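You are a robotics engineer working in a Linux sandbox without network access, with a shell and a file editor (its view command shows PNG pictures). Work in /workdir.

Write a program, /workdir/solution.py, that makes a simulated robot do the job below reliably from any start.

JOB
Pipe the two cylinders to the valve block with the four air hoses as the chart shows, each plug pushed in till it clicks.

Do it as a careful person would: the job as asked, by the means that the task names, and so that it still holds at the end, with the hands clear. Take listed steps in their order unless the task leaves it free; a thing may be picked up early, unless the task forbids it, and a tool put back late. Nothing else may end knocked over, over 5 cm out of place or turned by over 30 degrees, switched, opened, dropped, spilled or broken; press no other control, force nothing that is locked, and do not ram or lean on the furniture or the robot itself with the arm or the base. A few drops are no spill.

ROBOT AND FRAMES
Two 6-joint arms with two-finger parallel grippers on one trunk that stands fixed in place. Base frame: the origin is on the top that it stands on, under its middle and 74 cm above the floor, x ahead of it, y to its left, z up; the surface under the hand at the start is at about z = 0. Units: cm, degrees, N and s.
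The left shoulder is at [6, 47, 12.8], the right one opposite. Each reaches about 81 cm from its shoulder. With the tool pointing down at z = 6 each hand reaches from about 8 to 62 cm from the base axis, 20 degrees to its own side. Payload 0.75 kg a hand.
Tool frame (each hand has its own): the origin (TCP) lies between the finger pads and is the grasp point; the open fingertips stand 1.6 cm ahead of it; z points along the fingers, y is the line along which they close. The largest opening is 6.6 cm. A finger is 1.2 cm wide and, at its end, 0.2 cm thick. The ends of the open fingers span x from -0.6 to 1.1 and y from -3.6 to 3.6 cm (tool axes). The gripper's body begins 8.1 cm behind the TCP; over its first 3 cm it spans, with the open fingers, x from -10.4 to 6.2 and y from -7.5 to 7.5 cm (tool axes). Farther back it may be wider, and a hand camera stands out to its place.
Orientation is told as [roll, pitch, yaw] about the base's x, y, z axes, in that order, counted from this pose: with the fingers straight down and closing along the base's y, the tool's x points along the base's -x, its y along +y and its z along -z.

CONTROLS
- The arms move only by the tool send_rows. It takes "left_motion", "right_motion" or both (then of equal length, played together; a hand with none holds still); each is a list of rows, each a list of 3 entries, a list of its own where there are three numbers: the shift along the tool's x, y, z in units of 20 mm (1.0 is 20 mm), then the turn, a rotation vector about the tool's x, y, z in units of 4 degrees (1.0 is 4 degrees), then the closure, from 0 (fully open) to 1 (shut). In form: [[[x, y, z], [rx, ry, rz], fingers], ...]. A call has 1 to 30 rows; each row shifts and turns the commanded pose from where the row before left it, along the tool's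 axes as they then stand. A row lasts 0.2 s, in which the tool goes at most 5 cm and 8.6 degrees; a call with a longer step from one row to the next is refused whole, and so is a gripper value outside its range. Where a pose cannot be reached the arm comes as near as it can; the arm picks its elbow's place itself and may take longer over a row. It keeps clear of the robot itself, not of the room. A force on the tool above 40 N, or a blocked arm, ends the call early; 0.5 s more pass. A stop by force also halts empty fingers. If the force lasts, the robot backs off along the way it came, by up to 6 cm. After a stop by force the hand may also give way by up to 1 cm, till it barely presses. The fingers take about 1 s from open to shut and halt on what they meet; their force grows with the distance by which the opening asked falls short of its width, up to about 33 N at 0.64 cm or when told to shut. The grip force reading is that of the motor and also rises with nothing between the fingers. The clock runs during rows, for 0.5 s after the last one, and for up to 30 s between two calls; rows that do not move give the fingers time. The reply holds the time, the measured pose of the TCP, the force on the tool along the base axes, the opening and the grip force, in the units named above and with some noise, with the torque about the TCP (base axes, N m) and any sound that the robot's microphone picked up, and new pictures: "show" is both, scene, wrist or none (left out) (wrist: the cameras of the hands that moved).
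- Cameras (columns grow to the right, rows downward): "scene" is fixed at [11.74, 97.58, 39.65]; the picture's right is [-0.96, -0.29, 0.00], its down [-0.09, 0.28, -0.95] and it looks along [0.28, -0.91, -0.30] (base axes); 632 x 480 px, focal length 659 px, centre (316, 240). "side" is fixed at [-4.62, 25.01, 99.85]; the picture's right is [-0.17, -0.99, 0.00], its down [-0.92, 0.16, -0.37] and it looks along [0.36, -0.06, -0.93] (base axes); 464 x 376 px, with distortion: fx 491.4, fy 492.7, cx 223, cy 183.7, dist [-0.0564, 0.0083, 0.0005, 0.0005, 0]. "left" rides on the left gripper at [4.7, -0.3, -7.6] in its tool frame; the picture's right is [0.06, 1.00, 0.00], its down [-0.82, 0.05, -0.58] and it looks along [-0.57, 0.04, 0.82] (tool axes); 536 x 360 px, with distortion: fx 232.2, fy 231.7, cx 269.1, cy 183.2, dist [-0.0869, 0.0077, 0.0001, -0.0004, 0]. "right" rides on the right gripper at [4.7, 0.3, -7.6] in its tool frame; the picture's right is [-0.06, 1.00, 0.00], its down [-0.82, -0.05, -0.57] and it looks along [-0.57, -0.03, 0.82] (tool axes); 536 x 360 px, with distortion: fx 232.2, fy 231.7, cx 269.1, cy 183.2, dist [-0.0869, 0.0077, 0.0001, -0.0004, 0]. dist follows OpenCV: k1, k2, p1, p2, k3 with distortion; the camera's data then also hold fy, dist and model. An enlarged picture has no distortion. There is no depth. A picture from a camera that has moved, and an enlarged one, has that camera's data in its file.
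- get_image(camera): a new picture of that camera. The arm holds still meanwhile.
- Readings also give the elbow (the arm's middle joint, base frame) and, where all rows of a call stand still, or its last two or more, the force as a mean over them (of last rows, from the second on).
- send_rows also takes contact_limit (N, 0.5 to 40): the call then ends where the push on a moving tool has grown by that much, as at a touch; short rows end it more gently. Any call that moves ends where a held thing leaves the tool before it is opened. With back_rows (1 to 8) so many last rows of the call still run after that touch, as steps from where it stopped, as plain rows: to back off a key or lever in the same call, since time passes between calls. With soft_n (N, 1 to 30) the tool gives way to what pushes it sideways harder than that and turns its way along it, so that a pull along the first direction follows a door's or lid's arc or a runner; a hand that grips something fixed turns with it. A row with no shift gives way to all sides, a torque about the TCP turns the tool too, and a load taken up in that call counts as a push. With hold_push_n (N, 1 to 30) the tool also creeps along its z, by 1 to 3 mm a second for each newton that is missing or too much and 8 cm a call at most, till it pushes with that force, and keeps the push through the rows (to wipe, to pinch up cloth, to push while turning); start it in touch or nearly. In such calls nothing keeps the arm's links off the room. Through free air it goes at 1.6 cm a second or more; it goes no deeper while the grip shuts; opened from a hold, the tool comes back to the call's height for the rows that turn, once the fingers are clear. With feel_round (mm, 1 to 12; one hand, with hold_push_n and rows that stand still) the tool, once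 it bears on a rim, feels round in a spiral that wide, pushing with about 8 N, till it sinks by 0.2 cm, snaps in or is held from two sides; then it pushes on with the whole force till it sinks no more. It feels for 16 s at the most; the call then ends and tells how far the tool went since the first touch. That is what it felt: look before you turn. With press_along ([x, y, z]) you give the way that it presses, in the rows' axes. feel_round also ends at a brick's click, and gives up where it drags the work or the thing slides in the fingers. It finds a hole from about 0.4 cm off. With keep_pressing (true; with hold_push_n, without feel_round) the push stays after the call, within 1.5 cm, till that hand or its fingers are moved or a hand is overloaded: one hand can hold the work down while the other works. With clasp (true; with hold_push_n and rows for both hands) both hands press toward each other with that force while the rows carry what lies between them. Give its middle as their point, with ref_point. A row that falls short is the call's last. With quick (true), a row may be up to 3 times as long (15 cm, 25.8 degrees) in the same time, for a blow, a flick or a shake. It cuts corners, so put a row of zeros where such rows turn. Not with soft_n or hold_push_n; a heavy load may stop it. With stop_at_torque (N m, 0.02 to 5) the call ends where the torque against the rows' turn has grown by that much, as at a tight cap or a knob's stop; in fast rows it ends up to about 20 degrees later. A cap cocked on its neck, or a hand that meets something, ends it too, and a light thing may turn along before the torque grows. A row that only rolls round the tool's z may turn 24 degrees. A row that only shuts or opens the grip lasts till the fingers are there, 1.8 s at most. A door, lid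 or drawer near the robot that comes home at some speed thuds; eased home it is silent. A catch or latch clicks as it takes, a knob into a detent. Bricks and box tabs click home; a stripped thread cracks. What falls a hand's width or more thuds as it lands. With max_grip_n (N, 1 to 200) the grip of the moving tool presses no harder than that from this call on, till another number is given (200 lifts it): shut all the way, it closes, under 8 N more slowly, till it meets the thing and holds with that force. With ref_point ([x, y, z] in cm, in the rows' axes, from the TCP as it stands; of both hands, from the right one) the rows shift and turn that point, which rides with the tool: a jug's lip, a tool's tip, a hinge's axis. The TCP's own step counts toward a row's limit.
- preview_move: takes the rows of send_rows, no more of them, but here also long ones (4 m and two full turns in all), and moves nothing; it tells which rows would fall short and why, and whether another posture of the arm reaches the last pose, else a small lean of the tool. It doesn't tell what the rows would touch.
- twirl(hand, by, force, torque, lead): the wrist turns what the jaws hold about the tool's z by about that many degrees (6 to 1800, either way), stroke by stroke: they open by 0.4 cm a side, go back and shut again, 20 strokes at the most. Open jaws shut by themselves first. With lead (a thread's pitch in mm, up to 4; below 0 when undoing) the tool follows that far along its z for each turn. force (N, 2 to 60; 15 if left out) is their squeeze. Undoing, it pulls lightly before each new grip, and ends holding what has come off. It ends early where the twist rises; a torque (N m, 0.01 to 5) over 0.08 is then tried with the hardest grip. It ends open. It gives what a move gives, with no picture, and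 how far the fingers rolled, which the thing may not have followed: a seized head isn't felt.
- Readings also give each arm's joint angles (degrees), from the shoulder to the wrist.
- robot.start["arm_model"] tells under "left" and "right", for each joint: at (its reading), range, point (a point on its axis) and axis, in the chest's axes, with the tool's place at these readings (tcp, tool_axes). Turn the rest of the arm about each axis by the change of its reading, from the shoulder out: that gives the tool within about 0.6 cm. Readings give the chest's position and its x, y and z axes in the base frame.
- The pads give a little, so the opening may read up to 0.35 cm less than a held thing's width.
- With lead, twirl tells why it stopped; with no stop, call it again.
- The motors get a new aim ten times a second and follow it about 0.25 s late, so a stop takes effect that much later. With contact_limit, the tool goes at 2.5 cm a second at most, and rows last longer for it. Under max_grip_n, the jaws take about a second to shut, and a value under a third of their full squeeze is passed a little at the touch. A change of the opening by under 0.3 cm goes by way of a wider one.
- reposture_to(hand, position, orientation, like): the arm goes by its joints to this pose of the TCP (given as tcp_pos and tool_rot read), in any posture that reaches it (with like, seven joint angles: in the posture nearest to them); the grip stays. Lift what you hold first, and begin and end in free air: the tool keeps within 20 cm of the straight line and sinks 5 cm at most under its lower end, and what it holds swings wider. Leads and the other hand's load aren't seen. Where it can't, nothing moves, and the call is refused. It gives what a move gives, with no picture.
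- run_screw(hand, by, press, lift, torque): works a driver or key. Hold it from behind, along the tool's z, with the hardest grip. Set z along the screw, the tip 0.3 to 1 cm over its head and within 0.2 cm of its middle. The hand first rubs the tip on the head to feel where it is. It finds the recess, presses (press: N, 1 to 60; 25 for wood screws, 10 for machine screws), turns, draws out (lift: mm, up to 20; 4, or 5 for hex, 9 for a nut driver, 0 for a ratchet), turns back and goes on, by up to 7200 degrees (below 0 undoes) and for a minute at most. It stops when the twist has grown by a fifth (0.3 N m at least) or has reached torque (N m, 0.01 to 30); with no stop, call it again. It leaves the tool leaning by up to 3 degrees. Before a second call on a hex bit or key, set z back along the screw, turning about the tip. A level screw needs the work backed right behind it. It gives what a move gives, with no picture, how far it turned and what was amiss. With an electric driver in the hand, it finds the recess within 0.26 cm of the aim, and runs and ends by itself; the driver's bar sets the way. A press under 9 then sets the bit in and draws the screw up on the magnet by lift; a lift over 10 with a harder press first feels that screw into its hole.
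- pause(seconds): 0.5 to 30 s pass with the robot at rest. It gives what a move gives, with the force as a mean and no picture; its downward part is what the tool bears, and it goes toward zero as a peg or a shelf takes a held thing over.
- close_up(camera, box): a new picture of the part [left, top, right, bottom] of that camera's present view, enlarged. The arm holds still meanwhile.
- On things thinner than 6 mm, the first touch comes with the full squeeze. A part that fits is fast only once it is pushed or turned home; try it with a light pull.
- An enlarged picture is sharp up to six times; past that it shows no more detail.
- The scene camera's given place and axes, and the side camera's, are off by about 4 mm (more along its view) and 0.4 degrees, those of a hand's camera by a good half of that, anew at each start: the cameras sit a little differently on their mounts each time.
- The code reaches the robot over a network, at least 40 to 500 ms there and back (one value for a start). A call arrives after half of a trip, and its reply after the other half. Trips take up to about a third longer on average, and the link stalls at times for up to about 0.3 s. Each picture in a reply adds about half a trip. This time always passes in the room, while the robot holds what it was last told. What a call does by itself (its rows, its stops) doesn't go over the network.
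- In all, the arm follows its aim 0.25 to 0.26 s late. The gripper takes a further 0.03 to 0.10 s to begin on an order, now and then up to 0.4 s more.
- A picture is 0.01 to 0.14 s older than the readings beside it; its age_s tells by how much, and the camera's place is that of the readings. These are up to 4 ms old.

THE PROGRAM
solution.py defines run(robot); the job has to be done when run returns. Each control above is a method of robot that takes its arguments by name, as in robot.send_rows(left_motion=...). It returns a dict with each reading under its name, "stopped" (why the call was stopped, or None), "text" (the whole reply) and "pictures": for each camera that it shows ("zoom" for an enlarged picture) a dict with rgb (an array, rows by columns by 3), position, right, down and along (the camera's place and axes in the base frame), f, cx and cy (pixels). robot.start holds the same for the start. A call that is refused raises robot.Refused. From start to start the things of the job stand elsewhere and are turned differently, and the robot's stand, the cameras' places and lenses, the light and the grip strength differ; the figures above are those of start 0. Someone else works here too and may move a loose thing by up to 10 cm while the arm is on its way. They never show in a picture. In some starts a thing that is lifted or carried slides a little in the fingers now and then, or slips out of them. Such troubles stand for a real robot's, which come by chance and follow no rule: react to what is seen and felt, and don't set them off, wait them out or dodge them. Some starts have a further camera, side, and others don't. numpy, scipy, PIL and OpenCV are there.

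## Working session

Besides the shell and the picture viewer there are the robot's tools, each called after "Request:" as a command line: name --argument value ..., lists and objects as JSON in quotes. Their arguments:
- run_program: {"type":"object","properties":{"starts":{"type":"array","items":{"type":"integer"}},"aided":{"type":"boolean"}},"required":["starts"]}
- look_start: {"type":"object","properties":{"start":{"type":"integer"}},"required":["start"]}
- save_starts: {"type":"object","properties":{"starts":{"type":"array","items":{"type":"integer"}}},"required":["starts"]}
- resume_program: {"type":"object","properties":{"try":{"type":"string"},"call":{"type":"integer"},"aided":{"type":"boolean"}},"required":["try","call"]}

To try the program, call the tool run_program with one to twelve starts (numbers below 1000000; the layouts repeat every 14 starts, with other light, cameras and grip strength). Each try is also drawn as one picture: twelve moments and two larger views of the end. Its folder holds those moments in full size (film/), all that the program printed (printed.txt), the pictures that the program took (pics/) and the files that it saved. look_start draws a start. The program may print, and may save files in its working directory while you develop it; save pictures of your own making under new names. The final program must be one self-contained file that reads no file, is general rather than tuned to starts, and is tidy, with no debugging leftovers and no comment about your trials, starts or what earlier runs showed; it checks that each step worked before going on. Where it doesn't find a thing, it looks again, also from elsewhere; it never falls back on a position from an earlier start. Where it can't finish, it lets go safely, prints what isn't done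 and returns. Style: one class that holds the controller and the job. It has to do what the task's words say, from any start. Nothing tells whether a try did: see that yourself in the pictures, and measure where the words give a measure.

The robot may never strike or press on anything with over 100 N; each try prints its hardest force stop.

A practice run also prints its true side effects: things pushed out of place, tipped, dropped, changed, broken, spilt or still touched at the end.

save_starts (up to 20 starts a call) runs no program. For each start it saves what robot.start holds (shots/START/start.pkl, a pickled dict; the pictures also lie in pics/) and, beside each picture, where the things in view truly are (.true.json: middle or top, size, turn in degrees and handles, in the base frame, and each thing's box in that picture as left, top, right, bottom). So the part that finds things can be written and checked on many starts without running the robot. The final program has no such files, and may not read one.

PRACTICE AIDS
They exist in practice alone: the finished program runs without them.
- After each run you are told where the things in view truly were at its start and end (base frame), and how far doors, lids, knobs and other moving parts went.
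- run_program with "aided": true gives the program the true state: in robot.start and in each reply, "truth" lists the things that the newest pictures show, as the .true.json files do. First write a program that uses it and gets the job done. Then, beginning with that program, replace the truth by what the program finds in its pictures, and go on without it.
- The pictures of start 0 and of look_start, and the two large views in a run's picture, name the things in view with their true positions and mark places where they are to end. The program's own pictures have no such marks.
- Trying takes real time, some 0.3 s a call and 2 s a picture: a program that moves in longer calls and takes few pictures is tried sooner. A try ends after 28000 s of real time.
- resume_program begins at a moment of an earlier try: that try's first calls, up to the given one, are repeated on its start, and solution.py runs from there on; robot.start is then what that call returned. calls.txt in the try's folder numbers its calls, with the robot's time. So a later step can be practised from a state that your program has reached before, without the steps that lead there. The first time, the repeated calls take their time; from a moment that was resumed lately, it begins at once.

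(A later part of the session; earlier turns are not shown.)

```bash
cd /workdir/dev; cat p1_geo.py; cat p2_see.py
```

```text
from types import SimpleNamespace

import cv2
import numpy as np
from scipy import ndimage
from scipy.optimize import least_squares, linear_sum_assignment
from scipy.spatial.transform import Rotation

UP = np.array([0.0, 0.0, 1.0])
COLOURS = ('black', 'blue', 'red', 'yellow')

# The plate, in its own frame: the origin lies on the table under the middle of the valve row.
PORTS = {'1': (0, 5.4), '2': (0, 1.8), '3': (0, -1.8), '4': (0, -5.4),
         'LID DOWN': (5.6, 16.5), 'LID UP': (-0.8, 16.5),
         'LIFT DOWN': (5.6, -16.5), 'LIFT UP': (-0.8, -16.5)}
PORT_TOP = 4.6
# From right to left, so that the hand, which comes from the left, keeps out of the finished loops.
ORDER = ('LIFT DOWN', 'LIFT UP', '4', '1', '3', '2', 'LID UP', 'LID DOWN')
FITTINGS = np.array(
    [[-5.3, 9.7, -23, 23, 0, 0.8], [-2.8, 6.3, -7.6, 7.6, 0, 3.8], [3, 6.2, -6.6, 6.6, 0, 5],
     [2.4, 3.6, -9.8, 9.8, 1.6, 2.8]]
    + [box for y in (-16.5, 16.5) for box in ([-4, 7.6, y - 1.6, y + 1.6, 0, 3.9],
                                              [7.6, 10.2, y - 0.6, y + 0.6, 1.6, 2.8])]
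    + [[x - 0.9, x + 0.9, y - 0.9, y + 0.9, 0, PORT_TOP] for x, y in PORTS.values()])

# Turned parts as (place along the axis, radius). A plug's axis runs from its middle to its pin.
BARREL = ((1.235, 0.555), (1.15, 0.632), (-1.16, 0.632), (-1.36, 0.485))
PIN = ((2.21, 0.15), (1.98, 0.27), (1.235, 0.27))
FERRULE = ((-1.36, 0.41), (-2.16, 0.29))
COLLAR = ((0, 0.72), (-0.06, 0.828), (-0.3, 0.828))
MOUTH = ((0, 0.395),)
PLUG_RADIUS, PLUG_HALF, HOSE_RADIUS = 0.65, 2.2, 0.3

# The chart: its lower edge ahead of the valve row, its size, and each port's dot as (to the left, up the board).
CHART_EDGE, CHART_HALF_WIDTH, CHART_LENGTH, CHART_LEAN = 25.2, 21.0, 30.5, 31
CHART_DOTS = {'1': (4.55, 16.25), '2': (1.55, 16.25), '3': (-1.55, 16.25), '4': (-4.55, 16.25),
              'LID DOWN': (13.8, 21), 'LID UP': (13.8, 15.5), 'LIFT DOWN': (-13.8, 21), 'LIFT UP': (-13.8, 15.5)}

# The arms.
SHOULDERS = {'left': np.array([6.0, 47.0, 12.8]), 'right': np.array([6.0, -47.0, 12.8])}
UPPER_ARM, FOREARM, HAND, ELBOW_OFFSET = 30.585, 30.0, 19.97, 11.227
JOINT_LOW = np.array([-175, -104, 2, -175, -105, -175.0])
JOINT_HIGH = np.array([175, 70, 178, 175, 126, 175.0])
JOINT_PLAY = np.array([0.12, 0.5, 0.3, 0, 0, 0])
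JOINT_SLIGHT = np.array([0.04, 0.15, 0.07, 0, 0, 0])
JOINT_STIFFNESS = np.array([1.0, 3.5, 3.5, 0.95, 2.8, 1.0])  # N m per degree
FLANGE = np.array([[0, 0, 1.0], [0, 1, 0], [-1, 0, 0]])
FINGERS_DOWN = np.diag([-1.0, 1.0, -1.0])
FULL_OPENING = 6.6
GRIP_ANGLE = 60
GRIP_AHEAD = 1.2
WINDING_TILT = 16
FINGER_END = np.array([0.15, 0, 1.6])
FINGERTIPS = np.array([[0.88, -3.3, 1.6], [0.88, 3.3, 1.6]])
FINGER_SECTIONS = ((1.6, -0.6, 0.9, 0, 0.2), (0.4, -0.8, 1.2, 0, 0.8), (-1, -1.1, 1.5, 0.1, 1.4),
                   (-2.5, -1.4, 1.9, 0.3, 2), (-4, -1.8, 2.3, 0.5, 2.4), (-5.5, -2, 2.6, 0.7, 2.6),
                   (-7, -1.5, 1.5, 0.8, 2.6))
HAND_BOXES = (((-2.2, 2.4), (-7.5, 7.5), (-10.8, -8.1), (3, 9, 2)), ((4, 6.2), (-1.2, 1.2), (-9.6, -7.5), (2, 2, 2)),
              ((-10.4, -4), (-2.3, 2.3), (-12.5, -8.6), (4, 3, 2)), ((-2.7, 2.7), (-3, 3), (-21, -13), (2, 2, 3)))

HELD_ALONG = np.array([np.sin(np.radians(GRIP_ANGLE)), 0, np.cos(np.radians(GRIP_ANGLE))])
HELD_CENTRE = UP * GRIP_AHEAD + HELD_ALONG * 0.15
TRAVEL_HEIGHT = 17
RIGHT_REST = np.array([25, -40, 25.0]), FINGERS_DOWN

# Poses to look from: the tool's place on the plate, with its yaw, tilt and roll.
CALIBRATION_POSES = {'left': ((3, 9, 20, 10, -10, 30), (3, -6, 20, 0, 0, 20), (3, 1, 20, 5, -5, -25),
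                              (5, 4, 22, -45, -10, -25), (-5, 9, 23, -30, 30, 20), (-12, 10, 29, -40, 30, 25)),
                     'right': ((1, -15, 27, 0, 5, 10), (9, -16, 27, 0, -10, 45), (1, -12, 25, 5, 10, 40),
                               (3, -11, 21, 15, 0, 45), (2, -14, 25, 50, 5, 30))}
CHART_POSES = ((2, 3, 25, 0, 70), (0, 14, 26, -25, 60), (6, 0, 27, 0, 62), (4, 8, 23, -12, 68))
EDGE_POSES = ((10, -5, 24, -35, 12), (15, 24, 27, 0, 0))
CATCH_POSES = ((6, 0, 0, 0), (9, 0, 0, 8), (9, 4, -35, 15), (12, 7, -40, 25), (14, 10, -40, 35))
SURVEY_POSES = ((13, 19, 29, 0, 0), (14, 31, 27, 0, 0), (14, 4, 27, 0, 0), (2, 16, 30, 0, -5), (4, -4, 28, 0, -5),
                (20, 28, 26, 20, 10), (-6, 4, 30, 0, -10), (12, -12, 25, -20, 5))


# Geometry

def unit(v):
    return np.asarray(v, float) / np.linalg.norm(v)


def turn(axis, degrees=1.0):
    return Rotation.from_rotvec(np.asarray(axis, float) * np.radians(degrees)).as_matrix()


def spin(axis, degrees):
    """Rotation about base axis 0, 1 or 2."""
    c, s = np.cos(np.radians(degrees)), np.sin(np.radians(degrees))
    i, j = (axis + 1) % 3, (axis + 2) % 3
    m = np.eye(3)
    m[i, i], m[i, j], m[j, i], m[j, j] = c, -s, s, c
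    return m


def turn_between(a, b):
    """Rotation vector in degrees, about the axes of a, that turns a into b."""
    return Rotation.from_matrix(a.T @ b).as_rotvec(degrees=True)


def angle_between(a, b):
    return np.degrees(np.arccos(np.clip(unit(a) @ unit(b), -1, 1)))


def level(degrees):
    return spin(2, degrees)[:, 0]


def heading_of(v):
    return np.degrees(np.arctan2(v[1], v[0]))


def frame_of(along, across):
    across = unit(across - along * (across @ along))
    return np.array([along, across, np.cross(along, across)]).T


def grip_axes(along, across, angle=GRIP_ANGLE):
    """Tool axes that hold a plug pointing along, with the jaws closing across it."""
    return frame_of(along, across) @ spin(1, 90 - angle)


def tool_axes(yaw, tilt, roll=0):
    """Fingers that lean by tilt from straight down toward the heading yaw."""
    return spin(2, yaw) @ spin(1, -tilt) @ spin(0, roll) @ FINGERS_DOWN


def box_corners(box):
    return lattice(box[0:2], box[2:4], box[4:6], (2, 2, 2))


def poses_between(start, end, step, degrees=6):
    twist = turn_between(start[1], end[1])
    count = int(np.ceil(max(1, np.linalg.norm(end[0] - start[0]) / step, np.linalg.norm(twist) / degrees)))
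    return [(start[0] + (end[0] - start[0]) * t, start[1] @ turn(twist, t)) for t in np.arange(1, count + 1) / count]


def lattice(x, y, z, counts):
    spans = [np.linspace(*span, n) for span, n in zip((x, y, z), counts)]
    return np.array(np.meshgrid(*spans)).reshape(3, -1).T


def turned(profile):
    """Points on the surface of a turned part."""
    angles = np.linspace(0, 2 * np.pi, 48, endpoint=False)
    return np.vstack([np.c_[np.full(48, s), r * np.cos(angles), r * np.sin(angles)] for s, r in profile])


def finger_points(opening):
    """The corners of the two fingers, in the tool's frame."""
    return np.array([[[x, side * (opening / 2 + y), z] for z, x0, x1, y0, y1 in FINGER_SECTIONS
                      for x in (x0, x1) for y in (y0, y1)] for side in (-1, 1)])
from p1_geo import *


# Pictures. A view holds a white-balanced picture, its lens, and the camera's place and axes.

def camera_pose(picture):
    u, _, v = np.linalg.svd(np.array([picture['right'], picture['down'], picture['along']]).T)
    return np.array(picture['position'], float), u @ v


def bent(view, flat):
    k1, k2 = view.bend[:2]
    square = np.minimum((flat ** 2).sum(-1, keepdims=True), 4)
    return flat * (1 + square * (k1 + square * k2))


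def project(view, points):
    local = (points - view.place) @ view.axes
    return bent(view, local[..., :2] / np.maximum(local[..., 2:], 0.1)) * view.focal + view.middle


def sight(view, pixels):
    """Directions in which the pixels look."""
    flat = seen = (pixels - view.middle) / view.focal
    for _ in range(12):
        flat = flat + seen - bent(view, flat)
    rays = np.concatenate([flat, np.ones_like(flat[..., :1])], -1) @ view.axes.T
    return rays / np.linalg.norm(rays, axis=-1, keepdims=True)


def on_plane(view, pixels, point, normal=UP):
    rays = sight(view, pixels)
    return view.place + rays * ((point - view.place) @ normal / (rays @ normal))[..., None]


def sample(image, pixels):
    """The image's values at a two-dimensional array of pixels."""
    return cv2.remap(image, pixels.astype(np.float32), None, cv2.INTER_LINEAR, borderMode=cv2.BORDER_REPLICATE)


def in_picture(view, pixels, margin=0):
    return ((pixels >= margin) & (pixels <= np.array(view.rgb.shape[1::-1]) - 1 - margin)).all(-1)


def grey_gains(rgb):
    """The factors that take the colour cast out of a picture of mostly grey things."""
    logs = np.log(rgb[::2, ::2].reshape(-1, 3) + 2.0)
    logs = logs[(logs.mean(1) > np.log(55)) & (logs.max(1) < np.log(250))]
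    casts = logs - logs.mean(1, keepdims=True)
    cast = np.median(casts, 0)
    for _ in range(3):
        off = np.linalg.norm(casts - cast, axis=1)
        cast = casts[off <= np.percentile(off, 60)].mean(0)
    return np.exp(-cast).astype(np.float32)


def tint(rgb, colour):
    """How much each pixel has of a colour: as a level that mixes linearly, and as a likeness from 0 to 1."""
    r, g, b = np.moveaxis(rgb, -1, 0)
    if colour == 'black':
        bright = rgb.max(-1)
        grey = np.clip(2 - (bright - rgb.min(-1)) / (0.25 * bright + 8), 0, 1)
        return -bright, np.clip(1.9 - bright / (0.42 * np.percentile(bright, 75) + 5), 0, 1) * grey
    amount, purity, full = {'red': (r - (g + b) / 2, r - np.maximum(g, b) - abs(g - b), 0.3),
                            'yellow': ((r + g) / 2 - b, np.minimum(r, g) - b - abs(r - g) / 2, 0.35),
                            'blue': (b - r, np.minimum(b - r, 2 * (g - r)), 0.4)}[colour]
    return amount, np.clip(purity / (rgb.max(-1) + 8) / full * 1.3 - 0.3, 0, 1)


def outline(view, place_points, part, spacing=3.0):
    """Points on the silhouette of a turned part, in its own frame, with their outward normals in the picture."""
    points = turned(part)
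    pixels = project(view, place_points(points))
    hull = cv2.convexHull(pixels.astype(np.float32), returnPoints=False).ravel()
    hull = np.r_[hull, hull[0]]
    sides = np.diff(pixels[hull], axis=0)
    lengths = np.linalg.norm(sides, axis=1) + 1e-9
    ends = np.r_[0, np.cumsum(lengths)]
    stops = np.linspace(0, ends[-1], int(np.clip(ends[-1] / spacing, 12, 300)), endpoint=False)
    side = np.searchsorted(ends, stops, 'right') - 1
    share = ((stops - ends[side]) / lengths[side])[:, None]
    normals = sides[side, ::-1] * [1, -1] / lengths[side, None]
    return points[hull[side]] * (1 - share) + points[hull[side + 1]] * share, normals, pixels[hull]


def outside(pixels, hulls, margin=2.0):
    return np.array([all(cv2.pointPolygonTest(hull.astype(np.float32), tuple(map(float, pixel)), True) < -margin
                         for hull in hulls) for pixel in pixels], bool)


def find_edges(amount, likeness, pixels, normals, reach, sign):
    """How far along each normal the best edge lies, and its strength. The tinted side is inside for sign 1,
    outside for sign -1; for sign 0 any edge counts."""
    steps = np.arange(-reach - 3, reach + 3.1, 0.5)
    across = pixels[:, None] + normals[:, None] * steps[:, None]
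    aside = normals[:, None, ::-1] * [1, -1]
    levels, likes = (sum(sample(image, across + aside * k) for k in (-1, 0, 1)) / 3 for image in (amount, likeness))
    fall = levels[:, 3:-7] - levels[:, 7:-3]
    change = np.clip((likes[:, :-10] - likes[:, 10:]) * sign, 0, 1) if sign else np.ones_like(fall)
    fall = np.maximum(fall * sign, 0) if sign else abs(fall)
    rows = np.arange(len(pixels))
    peaks = (fall[:, 1:-1] >= fall[:, :-2]) & (fall[:, 1:-1] >= fall[:, 2:])
    best = 1 + (peaks * (np.sqrt(fall) * change)[:, 1:-1] / (1 + (steps[6:-6] / reach) ** 2)).argmax(1)
    before, at, after = (fall[rows, best + k] for k in (-1, 0, 1))
    fine = np.clip((after - before) / (2 * np.maximum(2 * at - before - after, 1e-3)), -1, 1)
    strength = np.minimum(at / 12, 1) * np.minimum(change[rows, best] * 2, 1) * peaks[rows, best - 1]
    return steps[5 + best] + fine / 2, strength


def fit_parts(view, colour, parts, centre, frame, spread, start=np.zeros(5), reaches=(8, 5, 3, 2), hidden=()):
    """Fits turned parts, given as (profile, sign of the edge, weight), to the picture's edges. The five
    unknowns are shifts along the frame's axes and tilts about its last two; spread is how far each may be off."""
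    amount, likeness = tint(view.rgb, colour)
    grey = view.rgb.mean(-1)

    def placed(x, points):
        return centre + (x[:3] + points @ turn([0, x[3], x[4]]).T) @ frame.T

    x = np.array(start, float)
    for reach in reaches:
        found, covers = [], list(hidden)
        for profile, sign, weight in parts:
            points, normals, hull = outline(view, lambda p: placed(x, p), profile)
            pixels = project(view, placed(x, points))
            offsets, strength = find_edges(amount if sign else grey, likeness, pixels, normals, reach, sign)
            shown = in_picture(view, pixels, 4) & outside(pixels, hidden if sign else covers)
            found.append((points, normals, pixels + normals * offsets[:, None], strength * shown * weight))
            covers.append(hull)
        points, normals, edges, weights = (np.concatenate(column) for column in zip(*found))

        def misses(x):
            return ((project(view, placed(x, points)) - edges) * normals).sum(1)

        for _ in range(4):
            miss = misses(x)
            trust = np.sqrt(weights / (1 + (miss / (0.25 * reach)) ** 2)) / 0.9
            pull = 1 / spread / np.sqrt(1 + (x / spread / 2) ** 2)
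            slopes = np.array([(misses(x + d) - miss) * 1e3 for d in np.eye(5) / 1e3]).T
            x = x - np.linalg.lstsq(np.vstack([slopes * trust[:, None], np.diag(pull)]),
                                    np.r_[miss * trust, x * pull], rcond=None)[0]
    agree = (weights * (abs(misses(x)) < 1.2))[:len(found[0][0])]
    return SimpleNamespace(centre=placed(x, np.zeros(3)), along=frame @ turn([0, x[3], x[4]])[:, 0],
                           support=agree.mean(), hulls=covers[len(hidden):], dbg=(edges, weights, misses(x)))


def best_start(view, colour, profile, centre, frame, trials, margin=3.0):
    """Of the trial poses, given as for fit_parts, the one whose silhouette best encloses the colour."""
    likeness = cv2.GaussianBlur(tint(view.rgb, colour)[1], (0, 0), margin / 2)
    points, normals, _ = outline(view, lambda p: centre + p @ frame.T, profile, 2 * margin)
    turns = Rotation.from_rotvec(trials[:, 2:] * [0, 1, 1], degrees=True).as_matrix()
    pixels = project(view, centre + (trials[:, None, :3] + points @ turns.transpose(0, 2, 1)) @ frame.T)
    scores = (sample(likeness, pixels - normals * margin) - sample(likeness, pixels + normals * margin)).mean(1)
    return trials[scores.argmax()]


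def trial_poses(*spans):
    return np.array(np.meshgrid(*spans)).reshape(5, -1).T.astype(float)


def fit_held_plug(view, colour, centre, along):
    """The plug between the fingers. The view, the expected pose and the result are in the tool's frame."""
    frame = frame_of(along, np.eye(3)[1])
    trials = trial_poses(np.arange(-1.6, 1.61, 0.08), np.arange(-0.2, 0.21, 0.1), np.arange(-0.9, 0.91, 0.3), (-20, 0, 20), 0)
    start = best_start(view, colour, BARREL, centre, frame, trials)
    return fit_parts(view, colour, ((BARREL, 1, 1), (FERRULE, 0, 0.5), (PIN, 0, 0.5)), centre, frame,
                     np.array([1, 0.1, 0.5, 5, 2]), start * [1, 1, 1, 0.5, 1])


def fit_port(view, top, doubt, hidden=()):
    """The middle of the port that is expected at top."""
    frame = frame_of(UP, np.cross(UP, top - view.place))
    span = np.linspace(-doubt, doubt, int(doubt * 20) + 1)
    start = best_start(view, 'blue', COLLAR, top, frame, trial_poses(span, span, 0, 0, 0))
    return fit_parts(view, 'blue', ((COLLAR, 1, 1), (MOUTH, -1, 1)), top, frame,
                     np.array([0.1, 0.25, 0.2, 0.3, 0.3]), start, hidden=hidden)


def fit_lying_plug(view, colour, centre, along, doubt, hidden=()):
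    """The loose plug that is expected at centre, seen from above."""
    frame = frame_of(along, np.cross(UP, along))
    span = np.linspace(-doubt, doubt, 13)
    start = best_start(view, colour, BARREL, centre, frame, trial_poses(span, span, 0, 0, np.arange(-18, 19, 6)))
    return fit_parts(view, colour, ((BARREL, 1, 1), (FERRULE, 0, 0.5), (PIN, 0, 0.3)), centre, frame,
                     np.array([1, 1, 0.4, 2, 10]), start, hidden=hidden)


def covered(view, solids, grow=0):
    """A picture that is 1 where one of the convex solids shows."""
    mask = np.zeros(view.rgb.shape[:2], np.uint8)
    for points in solids:
        ahead = points[(points - view.place) @ view.axes[:, 2] > 0.8]
        if len(ahead) > 2:
            pixels = np.clip(project(view, ahead), -5000, 5000).astype(np.int32)
            cv2.fillConvexPoly(mask, cv2.convexHull(pixels), 1)
    return cv2.dilate(mask, np.ones((2 * grow + 1,) * 2, np.uint8)).astype(np.float32)


def find_lying_plugs(view, colour, hidden, doubtful, cell=0.16):
    """Plugs of a colour on the table as (score, centre, along): a barrel with a hose at one end only.
    The picture is masked where hidden, and counts less where doubtful."""
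    corner = np.r_[view.place[:2] - 36, PLUG_RADIUS]
    steps = np.arange(0, 72, cell)
    table = corner + np.stack([*np.meshgrid(steps, steps), np.zeros((len(steps),) * 2)], -1)
    pixels = project(view, table)
    slant = (table - view.place) @ view.axes
    shown = in_picture(view, pixels) & (slant[..., 2] > 0.55 * np.linalg.norm(slant, axis=-1))
    shown &= sample(hidden, pixels) < 0.5
    if not shown.any():
        return []
    flat = sample(view.rgb, pixels)
    amount, likeness = tint(flat, colour)
    if colour == 'black':
        filled = np.where(shown, -amount, np.median(-amount[shown])).clip(0, 255).astype(np.uint8)
        amount, least, cut = 1 + amount / (cv2.medianBlur(filled, 45) + 1.0), 0.55, 0.6
        amount = ndimage.grey_closing(amount, 3)
        likeness = 1 - np.max([tint(flat, other)[1] for other in COLOURS[1:]], 0)
    else:
        likeness, least, cut = ndimage.maximum_filter(likeness, 3), 15, 0.45
    strongest = ndimage.maximum_filter(cv2.GaussianBlur(amount * likeness * shown, (0, 0), 1.5), 13)
    likeness = (np.clip((amount / np.maximum(strongest, least) - cut) / 0.25, 0, 1) * likeness * shown).astype(np.float32)
    global DBG; DBG = flat, likeness, corner
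    blobs = cv2.GaussianBlur(likeness, (0, 0), 0.45 / cell)
    peaks = np.argwhere((blobs == ndimage.maximum_filter(blobs, 9)) & (blobs > 0.45))[:, ::-1]
    peaks = peaks[np.argsort(-blobs[peaks[:, 1], peaks[:, 0]])[:60]]
    shifts = (np.arange(-4, 5) + 1j * np.arange(-4, 5)[:, None]).ravel()
    headings = np.exp(1j * np.radians(np.arange(0, 360, 8)))
    found = []
    for peak in peaks:
        middles, ways = (a.reshape(-1, 1) for a in np.meshgrid(peak[0] + 1j * peak[1] + shifts, headings))

        def seen(along, across):
            spots = middles + ways * (np.array(along)[:, None] + 1j * np.array(across)).ravel() / cell
            return sample(likeness, np.stack([spots.real, spots.imag], -1)).reshape(-1, len(along), len(across))

        def line(sign):
            return seen(sign * np.array([2.5, 3.0, 3.5, 4.0]), np.arange(-0.6, 0.61, 0.2)).max(2).mean(1)

        body = seen((-1.1, -0.7, -0.3, 0.2, 0.6, 1), (-0.42, 0, 0.42))
        barrel = np.min([part.mean((1, 2)) for part in (body[:, :3], body[:, 3:], body[..., ::2])], 0)
        beside = seen((-0.9, -0.3, 0.3, 0.9), (-1, 1)).mean((1, 2)) + seen((-1.8, 1.65), (-0.55, 0.55)).mean((1, 2))
        scores = barrel - 0.6 * beside + 0.25 * (line(-1) - line(1)) - 0.2 * seen((-1.8, -1.6), (-0.15, 0, 0.15)).min((1, 2))
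        best = scores.argmax()
        middle, way = middles[best, 0] * cell, ways[best, 0]
        centre = corner + [middle.real, middle.imag, 0]
        score = scores[best] - 0.25 * sample(doubtful, project(view, centre[None, None]))[0, 0]
        found.append((score, centre, np.array([way.real, way.imag, 0])))
    found.sort(key=lambda plug: -plug[0])
    return [plug for k, plug in enumerate(found)
            if plug[0] > 0.5 and all(np.linalg.norm(plug[1] - better[1]) > 1.2 for better in found[:k])]


def find_fingertips(brightest, expected):
    """The outer corners of the two open fingers, in a picture that holds each pixel's brightest value."""
    corners = []
    for (u, v), inward in zip(expected, (1, -1)):
        offsets = np.stack(np.meshgrid(np.arange(-22, 22, 0.25), np.arange(-22, 22, 0.25)), -1)
        patch = sample(brightest, offsets + [u, v])
        dark = patch < (np.percentile(patch, 8) + np.percentile(patch, 60)) / 2
        labels = ndimage.label(ndimage.binary_opening(dark, iterations=2))[0]
        finger = offsets[labels == np.bincount(labels[labels > 0]).argmax()]
        corners.append(finger[(finger @ [0.54 * inward, -0.84]).argmax()] + [u, v])
    return np.array(corners)


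def find_rings(view):
    """Pixels of the holes in all blue rings."""
    r, b = view.rgb[..., 0], view.rgb[..., 2]
    blue = cv2.GaussianBlur((b - r) / (b + r + 30), (0, 0), 0.6)
    holes = []
    for threshold in (0.2, 0.27, 0.14):
        labels = ndimage.label(blue > threshold)[0]
        for number, box in enumerate(ndimage.find_objects(labels), 1):
            ring = labels[box] == number
            disc = ndimage.binary_fill_holes(ring)
            if not 35 < disc.sum() < 3000 or not 0 < (disc & ~ring).sum() < 0.35 * disc.sum():
                continue
            pixels = np.argwhere(disc)
            short, long = 2 * np.sqrt(np.linalg.eigvalsh(np.cov(pixels.T)))
            depth = np.maximum(0.9 * np.median(blue[box][ring]) - blue[box], 1e-6)
            hole = np.array(ndimage.center_of_mass(depth * (ndimage.binary_dilation(disc & ~ring) & disc)))
            round_enough = short > 0.4 * long and disc.sum() > 0.9 * np.pi * short * long
            centred = np.linalg.norm(hole - pixels.mean(0)) < 0.45 * long
            hole = hole[::-1] + [box[1].start, box[0].start]
            if round_enough and centred and all(np.linalg.norm(hole - other) > 3 for other in holes):
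                holes.append(hole)
    return np.array(holes).reshape(-1, 2)


def match_pattern(seen, model, most_turn, most_shift, tolerance):
    """Pairs (model index, seen index) for the similarity that lays most model points on seen ones."""
    seen, model = seen[:, 0] + 1j * seen[:, 1], model[:, 0] + 1j * model[:, 1]
    best, pairs = 0, []
    for a, b in zip(*np.triu_indices(len(model), 1)):
        for i, j in zip(*np.nonzero(~np.eye(len(seen), dtype=bool))):
            scale = (seen[j] - seen[i]) / (model[b] - model[a])
            shift = abs(seen[i] - model[a])
            if abs(np.log(abs(scale) + 1e-9)) > 0.25 or abs(np.angle(scale, deg=True)) > most_turn or shift > most_shift:
                continue
            gaps = abs((seen[i] + (model - model[a]) * scale)[:, None] - seen)
            allowed = tolerance + 0.08 * np.minimum(abs(model - model[a]), abs(model - model[b]))
            score = np.maximum(1 - (gaps.min(1) / allowed) ** 2, 0).sum() - 0.3 * shift / most_shift
            if score > best:
                best = score
                pairs = [(k, n) for k, n in enumerate(gaps.argmin(1))
                         if gaps[k, n] < allowed[k] and gaps[:, n].argmin() == k]
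    return pairs
```

```bash
cd /workdir/dev; cat p3_arm.py
```

```text
from p2_see import *


class Arm:
    """Drives the left arm and does the job. Poses are true ones: the readings corrected by the calibration."""

    def __init__(self, robot, side='left'):
        self.robot, self.side, self.shoulder = robot, side, SHOULDERS[side]
        self.now = robot.start
        self.closure = 0.0
        self.lag = np.zeros(6)
        self.body = np.vstack([lattice(*box) for box in HAND_BOXES])
        picture = robot.start['pictures'][self.side]
        self.gains = grey_gains(picture['rgb'])
        place, axes = self.reading()
        camera_place, camera_axes = camera_pose(picture)
        self.told_mount = axes.T @ (camera_place - place), axes.T @ camera_axes
        self.sightings = []
        self.fingertips = None
        self.adopt(np.r_[np.zeros(11), 23, 15, 0])
        self.chart = np.array([CHART_EDGE, 0, 0])
        self.wanted, self.seated = {}, {}
        self.held = None
        self.clicks = self.pops = 0

    def note(self, *words):
        pass

    # Kinematics

    def forward(self, q):
        base = spin(2, -q[0])
        elbow = self.shoulder + (base @ spin(1, q[1] + ELBOW_OFFSET))[:, 2] * UPPER_ARM
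        fore = base @ spin(1, q[1] + q[2] - 90)
        axes = fore @ spin(0, -q[3]) @ spin(1, q[4]) @ spin(0, -q[5]) @ FLANGE
        return elbow + fore[:, 0] * FOREARM + axes[:, 2] * HAND, axes

    def inverse(self, place, axes):
        """Joint angles for a pose, with the wrist bent forward."""
        wrist = place - axes[:, 2] * HAND - self.shoulder
        far = np.clip(np.linalg.norm(wrist), 1, UPPER_ARM + FOREARM - 1e-3)
        swing = heading_of(wrist)
        rise = 90 - angle_between(wrist, UP)
        upper = np.degrees(np.arccos((UPPER_ARM ** 2 + far ** 2 - FOREARM ** 2) / (2 * UPPER_ARM * far)))
        lower = np.degrees(np.arccos((FOREARM ** 2 + far ** 2 - UPPER_ARM ** 2) / (2 * FOREARM * far)))
        lift = 90 - rise - upper - ELBOW_OFFSET
        m = (spin(2, swing) @ spin(1, lower - rise)).T @ axes @ FLANGE.T
        return np.array([-swing, lift, lower - rise + 90 - lift, -np.degrees(np.arctan2(m[1, 0], -m[2, 0])),
                         np.degrees(np.arccos(np.clip(m[0, 0], -1, 1))), -np.degrees(np.arctan2(m[0, 1], m[0, 2]))])

    def carry_wrist(self, q, place, point=np.zeros(3)):
        """The first three joints that bring a point of the tool to place while the wrist's joints stay as in q."""
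        def where(angles):
            tcp, axes = self.forward(angles)
            return tcp + axes @ point

        q = q.copy()
        for _ in range(12):
            here = where(q)
            miss = place - here
            if miss @ miss < 1e-5:
                break
            slope = np.array([(where(q + d) - here) * 10 for d in np.eye(6)[:3] / 10]).T
            q[:3] += np.clip(np.linalg.solve(slope.T @ slope + 1e-4 * np.eye(3), slope.T @ miss), -10, 10)
        return q

    # Moving

    def call(self, name, **arguments):
        reply = getattr(self.robot, name)(**arguments)
        if self.side + '_tcp_pos' in reply:
            self.now = reply
        for line in reply['text'].splitlines():
            if line.startswith('heard'):
                self.clicks += 'snap' in line
                self.pops += 'pop' in line
        return reply

    def reading(self):
        axes = Rotation.from_euler('xyz', self.now[self.side + '_tool_rot'], degrees=True).as_matrix()
        return np.array(self.now[self.side + '_tcp_pos']), axes @ FINGERS_DOWN

    def joints(self):
        return self.inverse(*self.reading()) + self.offsets

    def pose(self):
        return self.forward(self.joints())

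    def force(self):
        return np.array(self.now[self.side + '_ft_force'])

    def opening(self):
        return self.now[self.side + '_gripper_width']

    def posture(self, place, axes):
        """The joint angles for a pose, or None where it is not within easy reach."""
        q = self.inverse(place, axes)
        read = q - self.offsets
        wrist = place - axes[:, 2] * HAND - self.shoulder
        easy = ((read > JOINT_LOW + 4).all() and (read < JOINT_HIGH - 3).all() and read[2] > 24 and read[4] > 18
                and np.hypot(*wrist[:2]) > 12)
        return q if easy else None

    def send(self, poses, **options):
        place, axes = self.reading()
        rows = []
        for goal in poses:
            for next_place, next_axes in poses_between((place, axes), goal, 4.8, 24 if options.get('quick') else 8.4):
                rows.append([(axes.T @ (next_place - place) / 2).tolist(),
                             (turn_between(axes, next_axes) / 4).tolist(), self.closure])
                place, axes = next_place, next_axes
        for first in range(0, len(rows), 30):
            reply = self.call('send_rows', **{self.side + '_motion': rows[first:first + 30]}, **options)
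            if reply['stopped']:
                self.lag = np.zeros(6)
                raise RuntimeError(reply['stopped'])
        return reply

    def follow(self, postures, **options):
        """Runs through postures. A joint that turns back is first led across the play of its friction.
        The lag is how far each joint's command lies ahead of the joint."""
        last = self.joints()
        play = before = np.clip(self.lag, -JOINT_PLAY, JOINT_PLAY)
        aims = []
        for q in postures:
            play = np.where(abs(q - last) > 0.03, np.sign(q - last) * JOINT_PLAY, play)
            aims.append(self.forward(q - self.offsets + play - before))
            last = q
        reply = self.send(aims, **options)
        self.lag = self.lag + play - before + last - self.joints() if len(aims) == 1 else play
        return reply

    def lead(self, lag):
        """Sets how far each joint's command lies ahead of the joint."""
        q = self.joints()
        self.send([self.forward(q - self.offsets + lag - self.lag)])
        self.lag = q + lag - self.joints()

    def relax(self):
        self.lead(np.zeros(6))

    def line(self, place, axes=None, step=3.0, **options):
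        start = self.pose()
        poses = poses_between(start, (place, start[1] if axes is None else axes), step)
        return self.follow([self.inverse(*pose) for pose in poses], **options)

    def shift(self, by, **options):
        return self.line(self.pose()[0] + by, **options)

    def grip(self, opening):
        self.closure = 1 - opening / FULL_OPENING
        return self.follow([self.joints()])

    def where(self, point):
        place, axes = self.pose()
        return place + axes @ point

    def nudge(self, point, by):
        """A small move of a point of the tool. The wrist, whose joints stick and slip, is left as it is."""
        q = self.joints()
        change = self.carry_wrist(q, self.where(point) + by, point) - q
        return self.follow([q + change * (abs(change) > JOINT_SLIGHT)])

    def dip(self, point):
        """How a point of the tool moves, and the shoulder turns, for 1 cm that the shoulder alone lowers it."""
        change = np.eye(6)[1] / 10
        place, axes = self.forward(self.joints() + change)
        way = place + axes @ point - self.where(point)
        return way / -way[2], change / -way[2]

    def creep(self, point, target, height, within=0.06, tries=6):
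        """Brings a point of the tool to a height from which the shoulder alone lowers it on to the target."""
        for _ in range(tries):
            way = self.dip(point)[0]
            miss = target - way * height - self.where(point)
            if np.linalg.norm(miss + way * miss[2]) < within and abs(miss[2]) < 0.1 + within:
                break
            self.nudge(point, miss * min(1, 1.5 / np.linalg.norm(miss)))

    def leg(self, start, end, arches):
        """Postures between two others: the wrist's joints turn evenly, the TCP runs straight or in an arch."""
        first, last = self.forward(start)[0], self.forward(end)[0]
        best = None
        for arch in arches:
            postures = [self.carry_wrist(start + (end - start) * t,
                                    first + (last - first) * t + UP * arch * min(1, 4 * t, 4 - 4 * t))
                        for t in np.linspace(0, 1, 21)[1:]]
            free = min(min(self.room(*self.forward(q), 3)) for q in postures[1:-2])
            if not ((postures - self.offsets > JOINT_LOW) & (postures - self.offsets < JOINT_HIGH)).all():
                free -= 10
            if best is None or free > best[0] + 0.3:
                best = free, postures
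            if free > 2:
                break
        if best[0] < 2: self.note('leg', round(best[0], 1), end.round())
        return best[1]

    def travel(self, *goals, arches=(0, 4, 8, 14), step=3.0):
        path = [self.joints()]
        for goal in goals:
            end = self.posture(*goal)
            if end is None:
                raise RuntimeError('a pose on the way is out of reach')
            path += self.leg(path[-1], end, arches)
        postures, last = [], self.forward(path[0])
        for a, b in zip(path, path[1:]):
            for t in np.arange(1, 13) / 12:
                q = a + (b - a) * t
                pose = self.forward(q)
                if np.linalg.norm(pose[0] - last[0]) > step or np.linalg.norm(turn_between(last[1], pose[1])) > 6:
                    postures.append(q)
                    last = pose
        return self.follow(postures + [path[-1]])

    # Room to move

    def on_plate(self, x, y, z=0.0):
        return self.origin + self.plate_axes @ [x, y, z]

    def over_plate(self, x, y, z, yaw, tilt, roll=0):
        return self.on_plate(x, y, z), self.plate_axes @ tool_axes(yaw, tilt, roll)

    def reachable(self, spots):
        return (self.over_plate(*spot) for spot in spots if self.posture(*self.over_plate(*spot)) is not None)

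    def port(self, name):
        return self.on_plate(*PORTS[name], PORT_TOP)

    def board(self):
        """The middle of the chart's lower edge, and its axes: backward, to the left and up the board."""
        return self.on_plate(*self.chart[:2]), self.plate_axes @ spin(2, self.chart[2]) @ spin(1, CHART_LEAN)

    def clearance(self, points):
        """Distance of each point from the fittings, the chart and the robot's own post and base."""
        local = (points - self.origin) @ self.plate_axes
        boxes = np.vstack([FITTINGS] + [[x - 0.7, x + 0.7, y - 0.7, y + 0.7, PORT_TOP, 9]
                                        for x, y in (PORTS[name] for name in self.seated)])
        out = np.maximum(boxes[:, 0::2] - local[:, None], local[:, None] - boxes[:, 1::2])
        fittings = (np.linalg.norm(np.maximum(out, 0), axis=2) + np.minimum(out.max(2), 0)).min(1)
        place, axes = self.board()
        board = (points - place) @ axes
        chart = np.maximum.reduce([-board[:, 0], abs(board[:, 1]) - CHART_HALF_WIDTH, board[:, 2] - CHART_LENGTH])
        post = np.hypot(points[:, 0], points[:, 1]) - 6
        base = np.hypot(*(points - self.shoulder)[:, :2].T) - np.where(points[:, 2] < 10, 11, 7)
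        return np.minimum.reduce([fittings, chart, post, base])

    def room(self, place, axes, opening):
        body = place + self.body @ axes.T
        fingers = place + finger_points(opening).reshape(-1, 3) @ axes.T
        return min(self.clearance(body).min(), body[:, 2].min()), self.clearance(fingers).min()

    # Looking and calibrating

    def look(self, at=None, times=1.0):
        """A view of the hand's camera, enlarged round a place where one is given."""
        if at is None:
            picture = self.call('get_image', camera=self.side)['pictures'][self.side]
        else:
            whole = self.placed(self.view_of(self.robot.start['pictures'][self.side]), self.joints() - self.offsets)
            size = np.array(whole.rgb.shape[1::-1])
            half = size / times / 2
            middle = np.clip(project(whole, at), half, size - half)
            box = [int(edge) for edge in (*(middle - half), *(middle + half))]
            picture = self.call('close_up', camera=self.side, box=box)['pictures']['zoom']
        return self.view_of(picture)

    def view_of(self, picture):
        place, axes = camera_pose(picture)
        axes = axes @ self.told_mount[1].T
        view = SimpleNamespace(rgb=picture['rgb'] * self.gains, bend=picture.get('dist', (0, 0)),
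                               focal=np.array([picture['f'], picture.get('fy', picture['f'])]),
                               middle=np.array([picture['cx'], picture['cy']]))
        return self.placed(view, self.inverse(place - axes @ self.told_mount[0], axes))

    def placed(self, view, read):
        place, axes = self.forward(read + self.offsets)
        return SimpleNamespace(**{**vars(view), 'read': read, 'tool': (place, axes),
                                  'place': place + axes @ self.mount[0], 'axes': axes @ self.mount[1]})

    def in_hand(self, view):
        return SimpleNamespace(**{**vars(view), 'place': self.mount[0], 'axes': self.mount[1]})

    def adopt(self, x):
        """Takes a calibration: five joint offsets, the camera's shift and turn, the plate's place and yaw."""
        self.calibration = x
        self.offsets = np.r_[0, x[:5]]
        self.mount = self.told_mount[0] + x[5:8], turn(x[8:11]) @ self.told_mount[1]
        self.origin, self.plate_axes = np.r_[x[11:13], 0], spin(2, x[13])

    def calibrate(self):
        """Fits the calibration to all sightings and returns their typical miss in pixels."""
        spread = np.r_[0.7, 0.7, 4, 4, 4, [0.25] * 3, [0.3] * 3, 1e3, 1e3, 1e3]

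        def misses(x):
            self.adopt(x)
            parts = [project(self.placed(view, view.read), np.array([self.port(name) for name in names])) - pixels
                     for view, names, pixels in self.sightings]
            if self.fingertips is not None:
                parts.append((project(self.in_hand(self.sightings[0][0]), FINGERTIPS) - self.fingertips) / 2)
            return np.concatenate(parts).ravel()

        fit = least_squares(lambda x: np.r_[misses(x) / 0.4, x / spread], self.calibration, loss='soft_l1', f_scale=2)
        return np.percentile(abs(misses(fit.x)), 75)

    def sight_ports(self, view):
        """Names the rings in a view and calibrates with them."""
        first = not self.sightings
        pixels = find_rings(view)
        seen = on_plane(view, pixels, UP * PORT_TOP)
        pairs = match_pattern(seen, np.array([self.port(name) for name in PORTS]), *((60, 30) if first else (15, 6)), 0.5)
        if len(pairs) < (6 if first else 5):
            return False
        self.sightings.append((view, [list(PORTS)[k] for k, _ in pairs], pixels[[n for _, n in pairs]]))
        miss = self.calibrate()
        self.note('ports', len(pairs), round(miss, 2), self.calibration)
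        return True

    def find_plate(self, poses):
        """Looks for the ports from these poses, then calibrates the arm on them from further ones."""
        self.closure = 0.0
        for pose in poses:
            self.travel(pose)
            view = self.look()
            gains = grey_gains(view.rgb)
            self.gains, view.rgb = self.gains * gains, view.rgb * gains
            if self.sight_ports(view):
                break
        else:
            raise RuntimeError('the plate was not found')
        brightest = view.rgb.max(-1)
        for pose in self.reachable(CALIBRATION_POSES[self.side]):
            self.travel(pose, step=3.5)
            view = self.look()
            self.sight_ports(view)
            brightest = np.maximum(brightest, view.rgb.max(-1))
        self.fingertips = find_fingertips(brightest, project(self.in_hand(view), FINGERTIPS))
        miss = self.calibrate()
        self.note('calibrated', len(self.sightings), round(miss, 2), self.calibration)
        if len(self.sightings) < 4 or miss > 1.5:
            raise RuntimeError(f'the {self.side} arm could not be calibrated on the ports')
```

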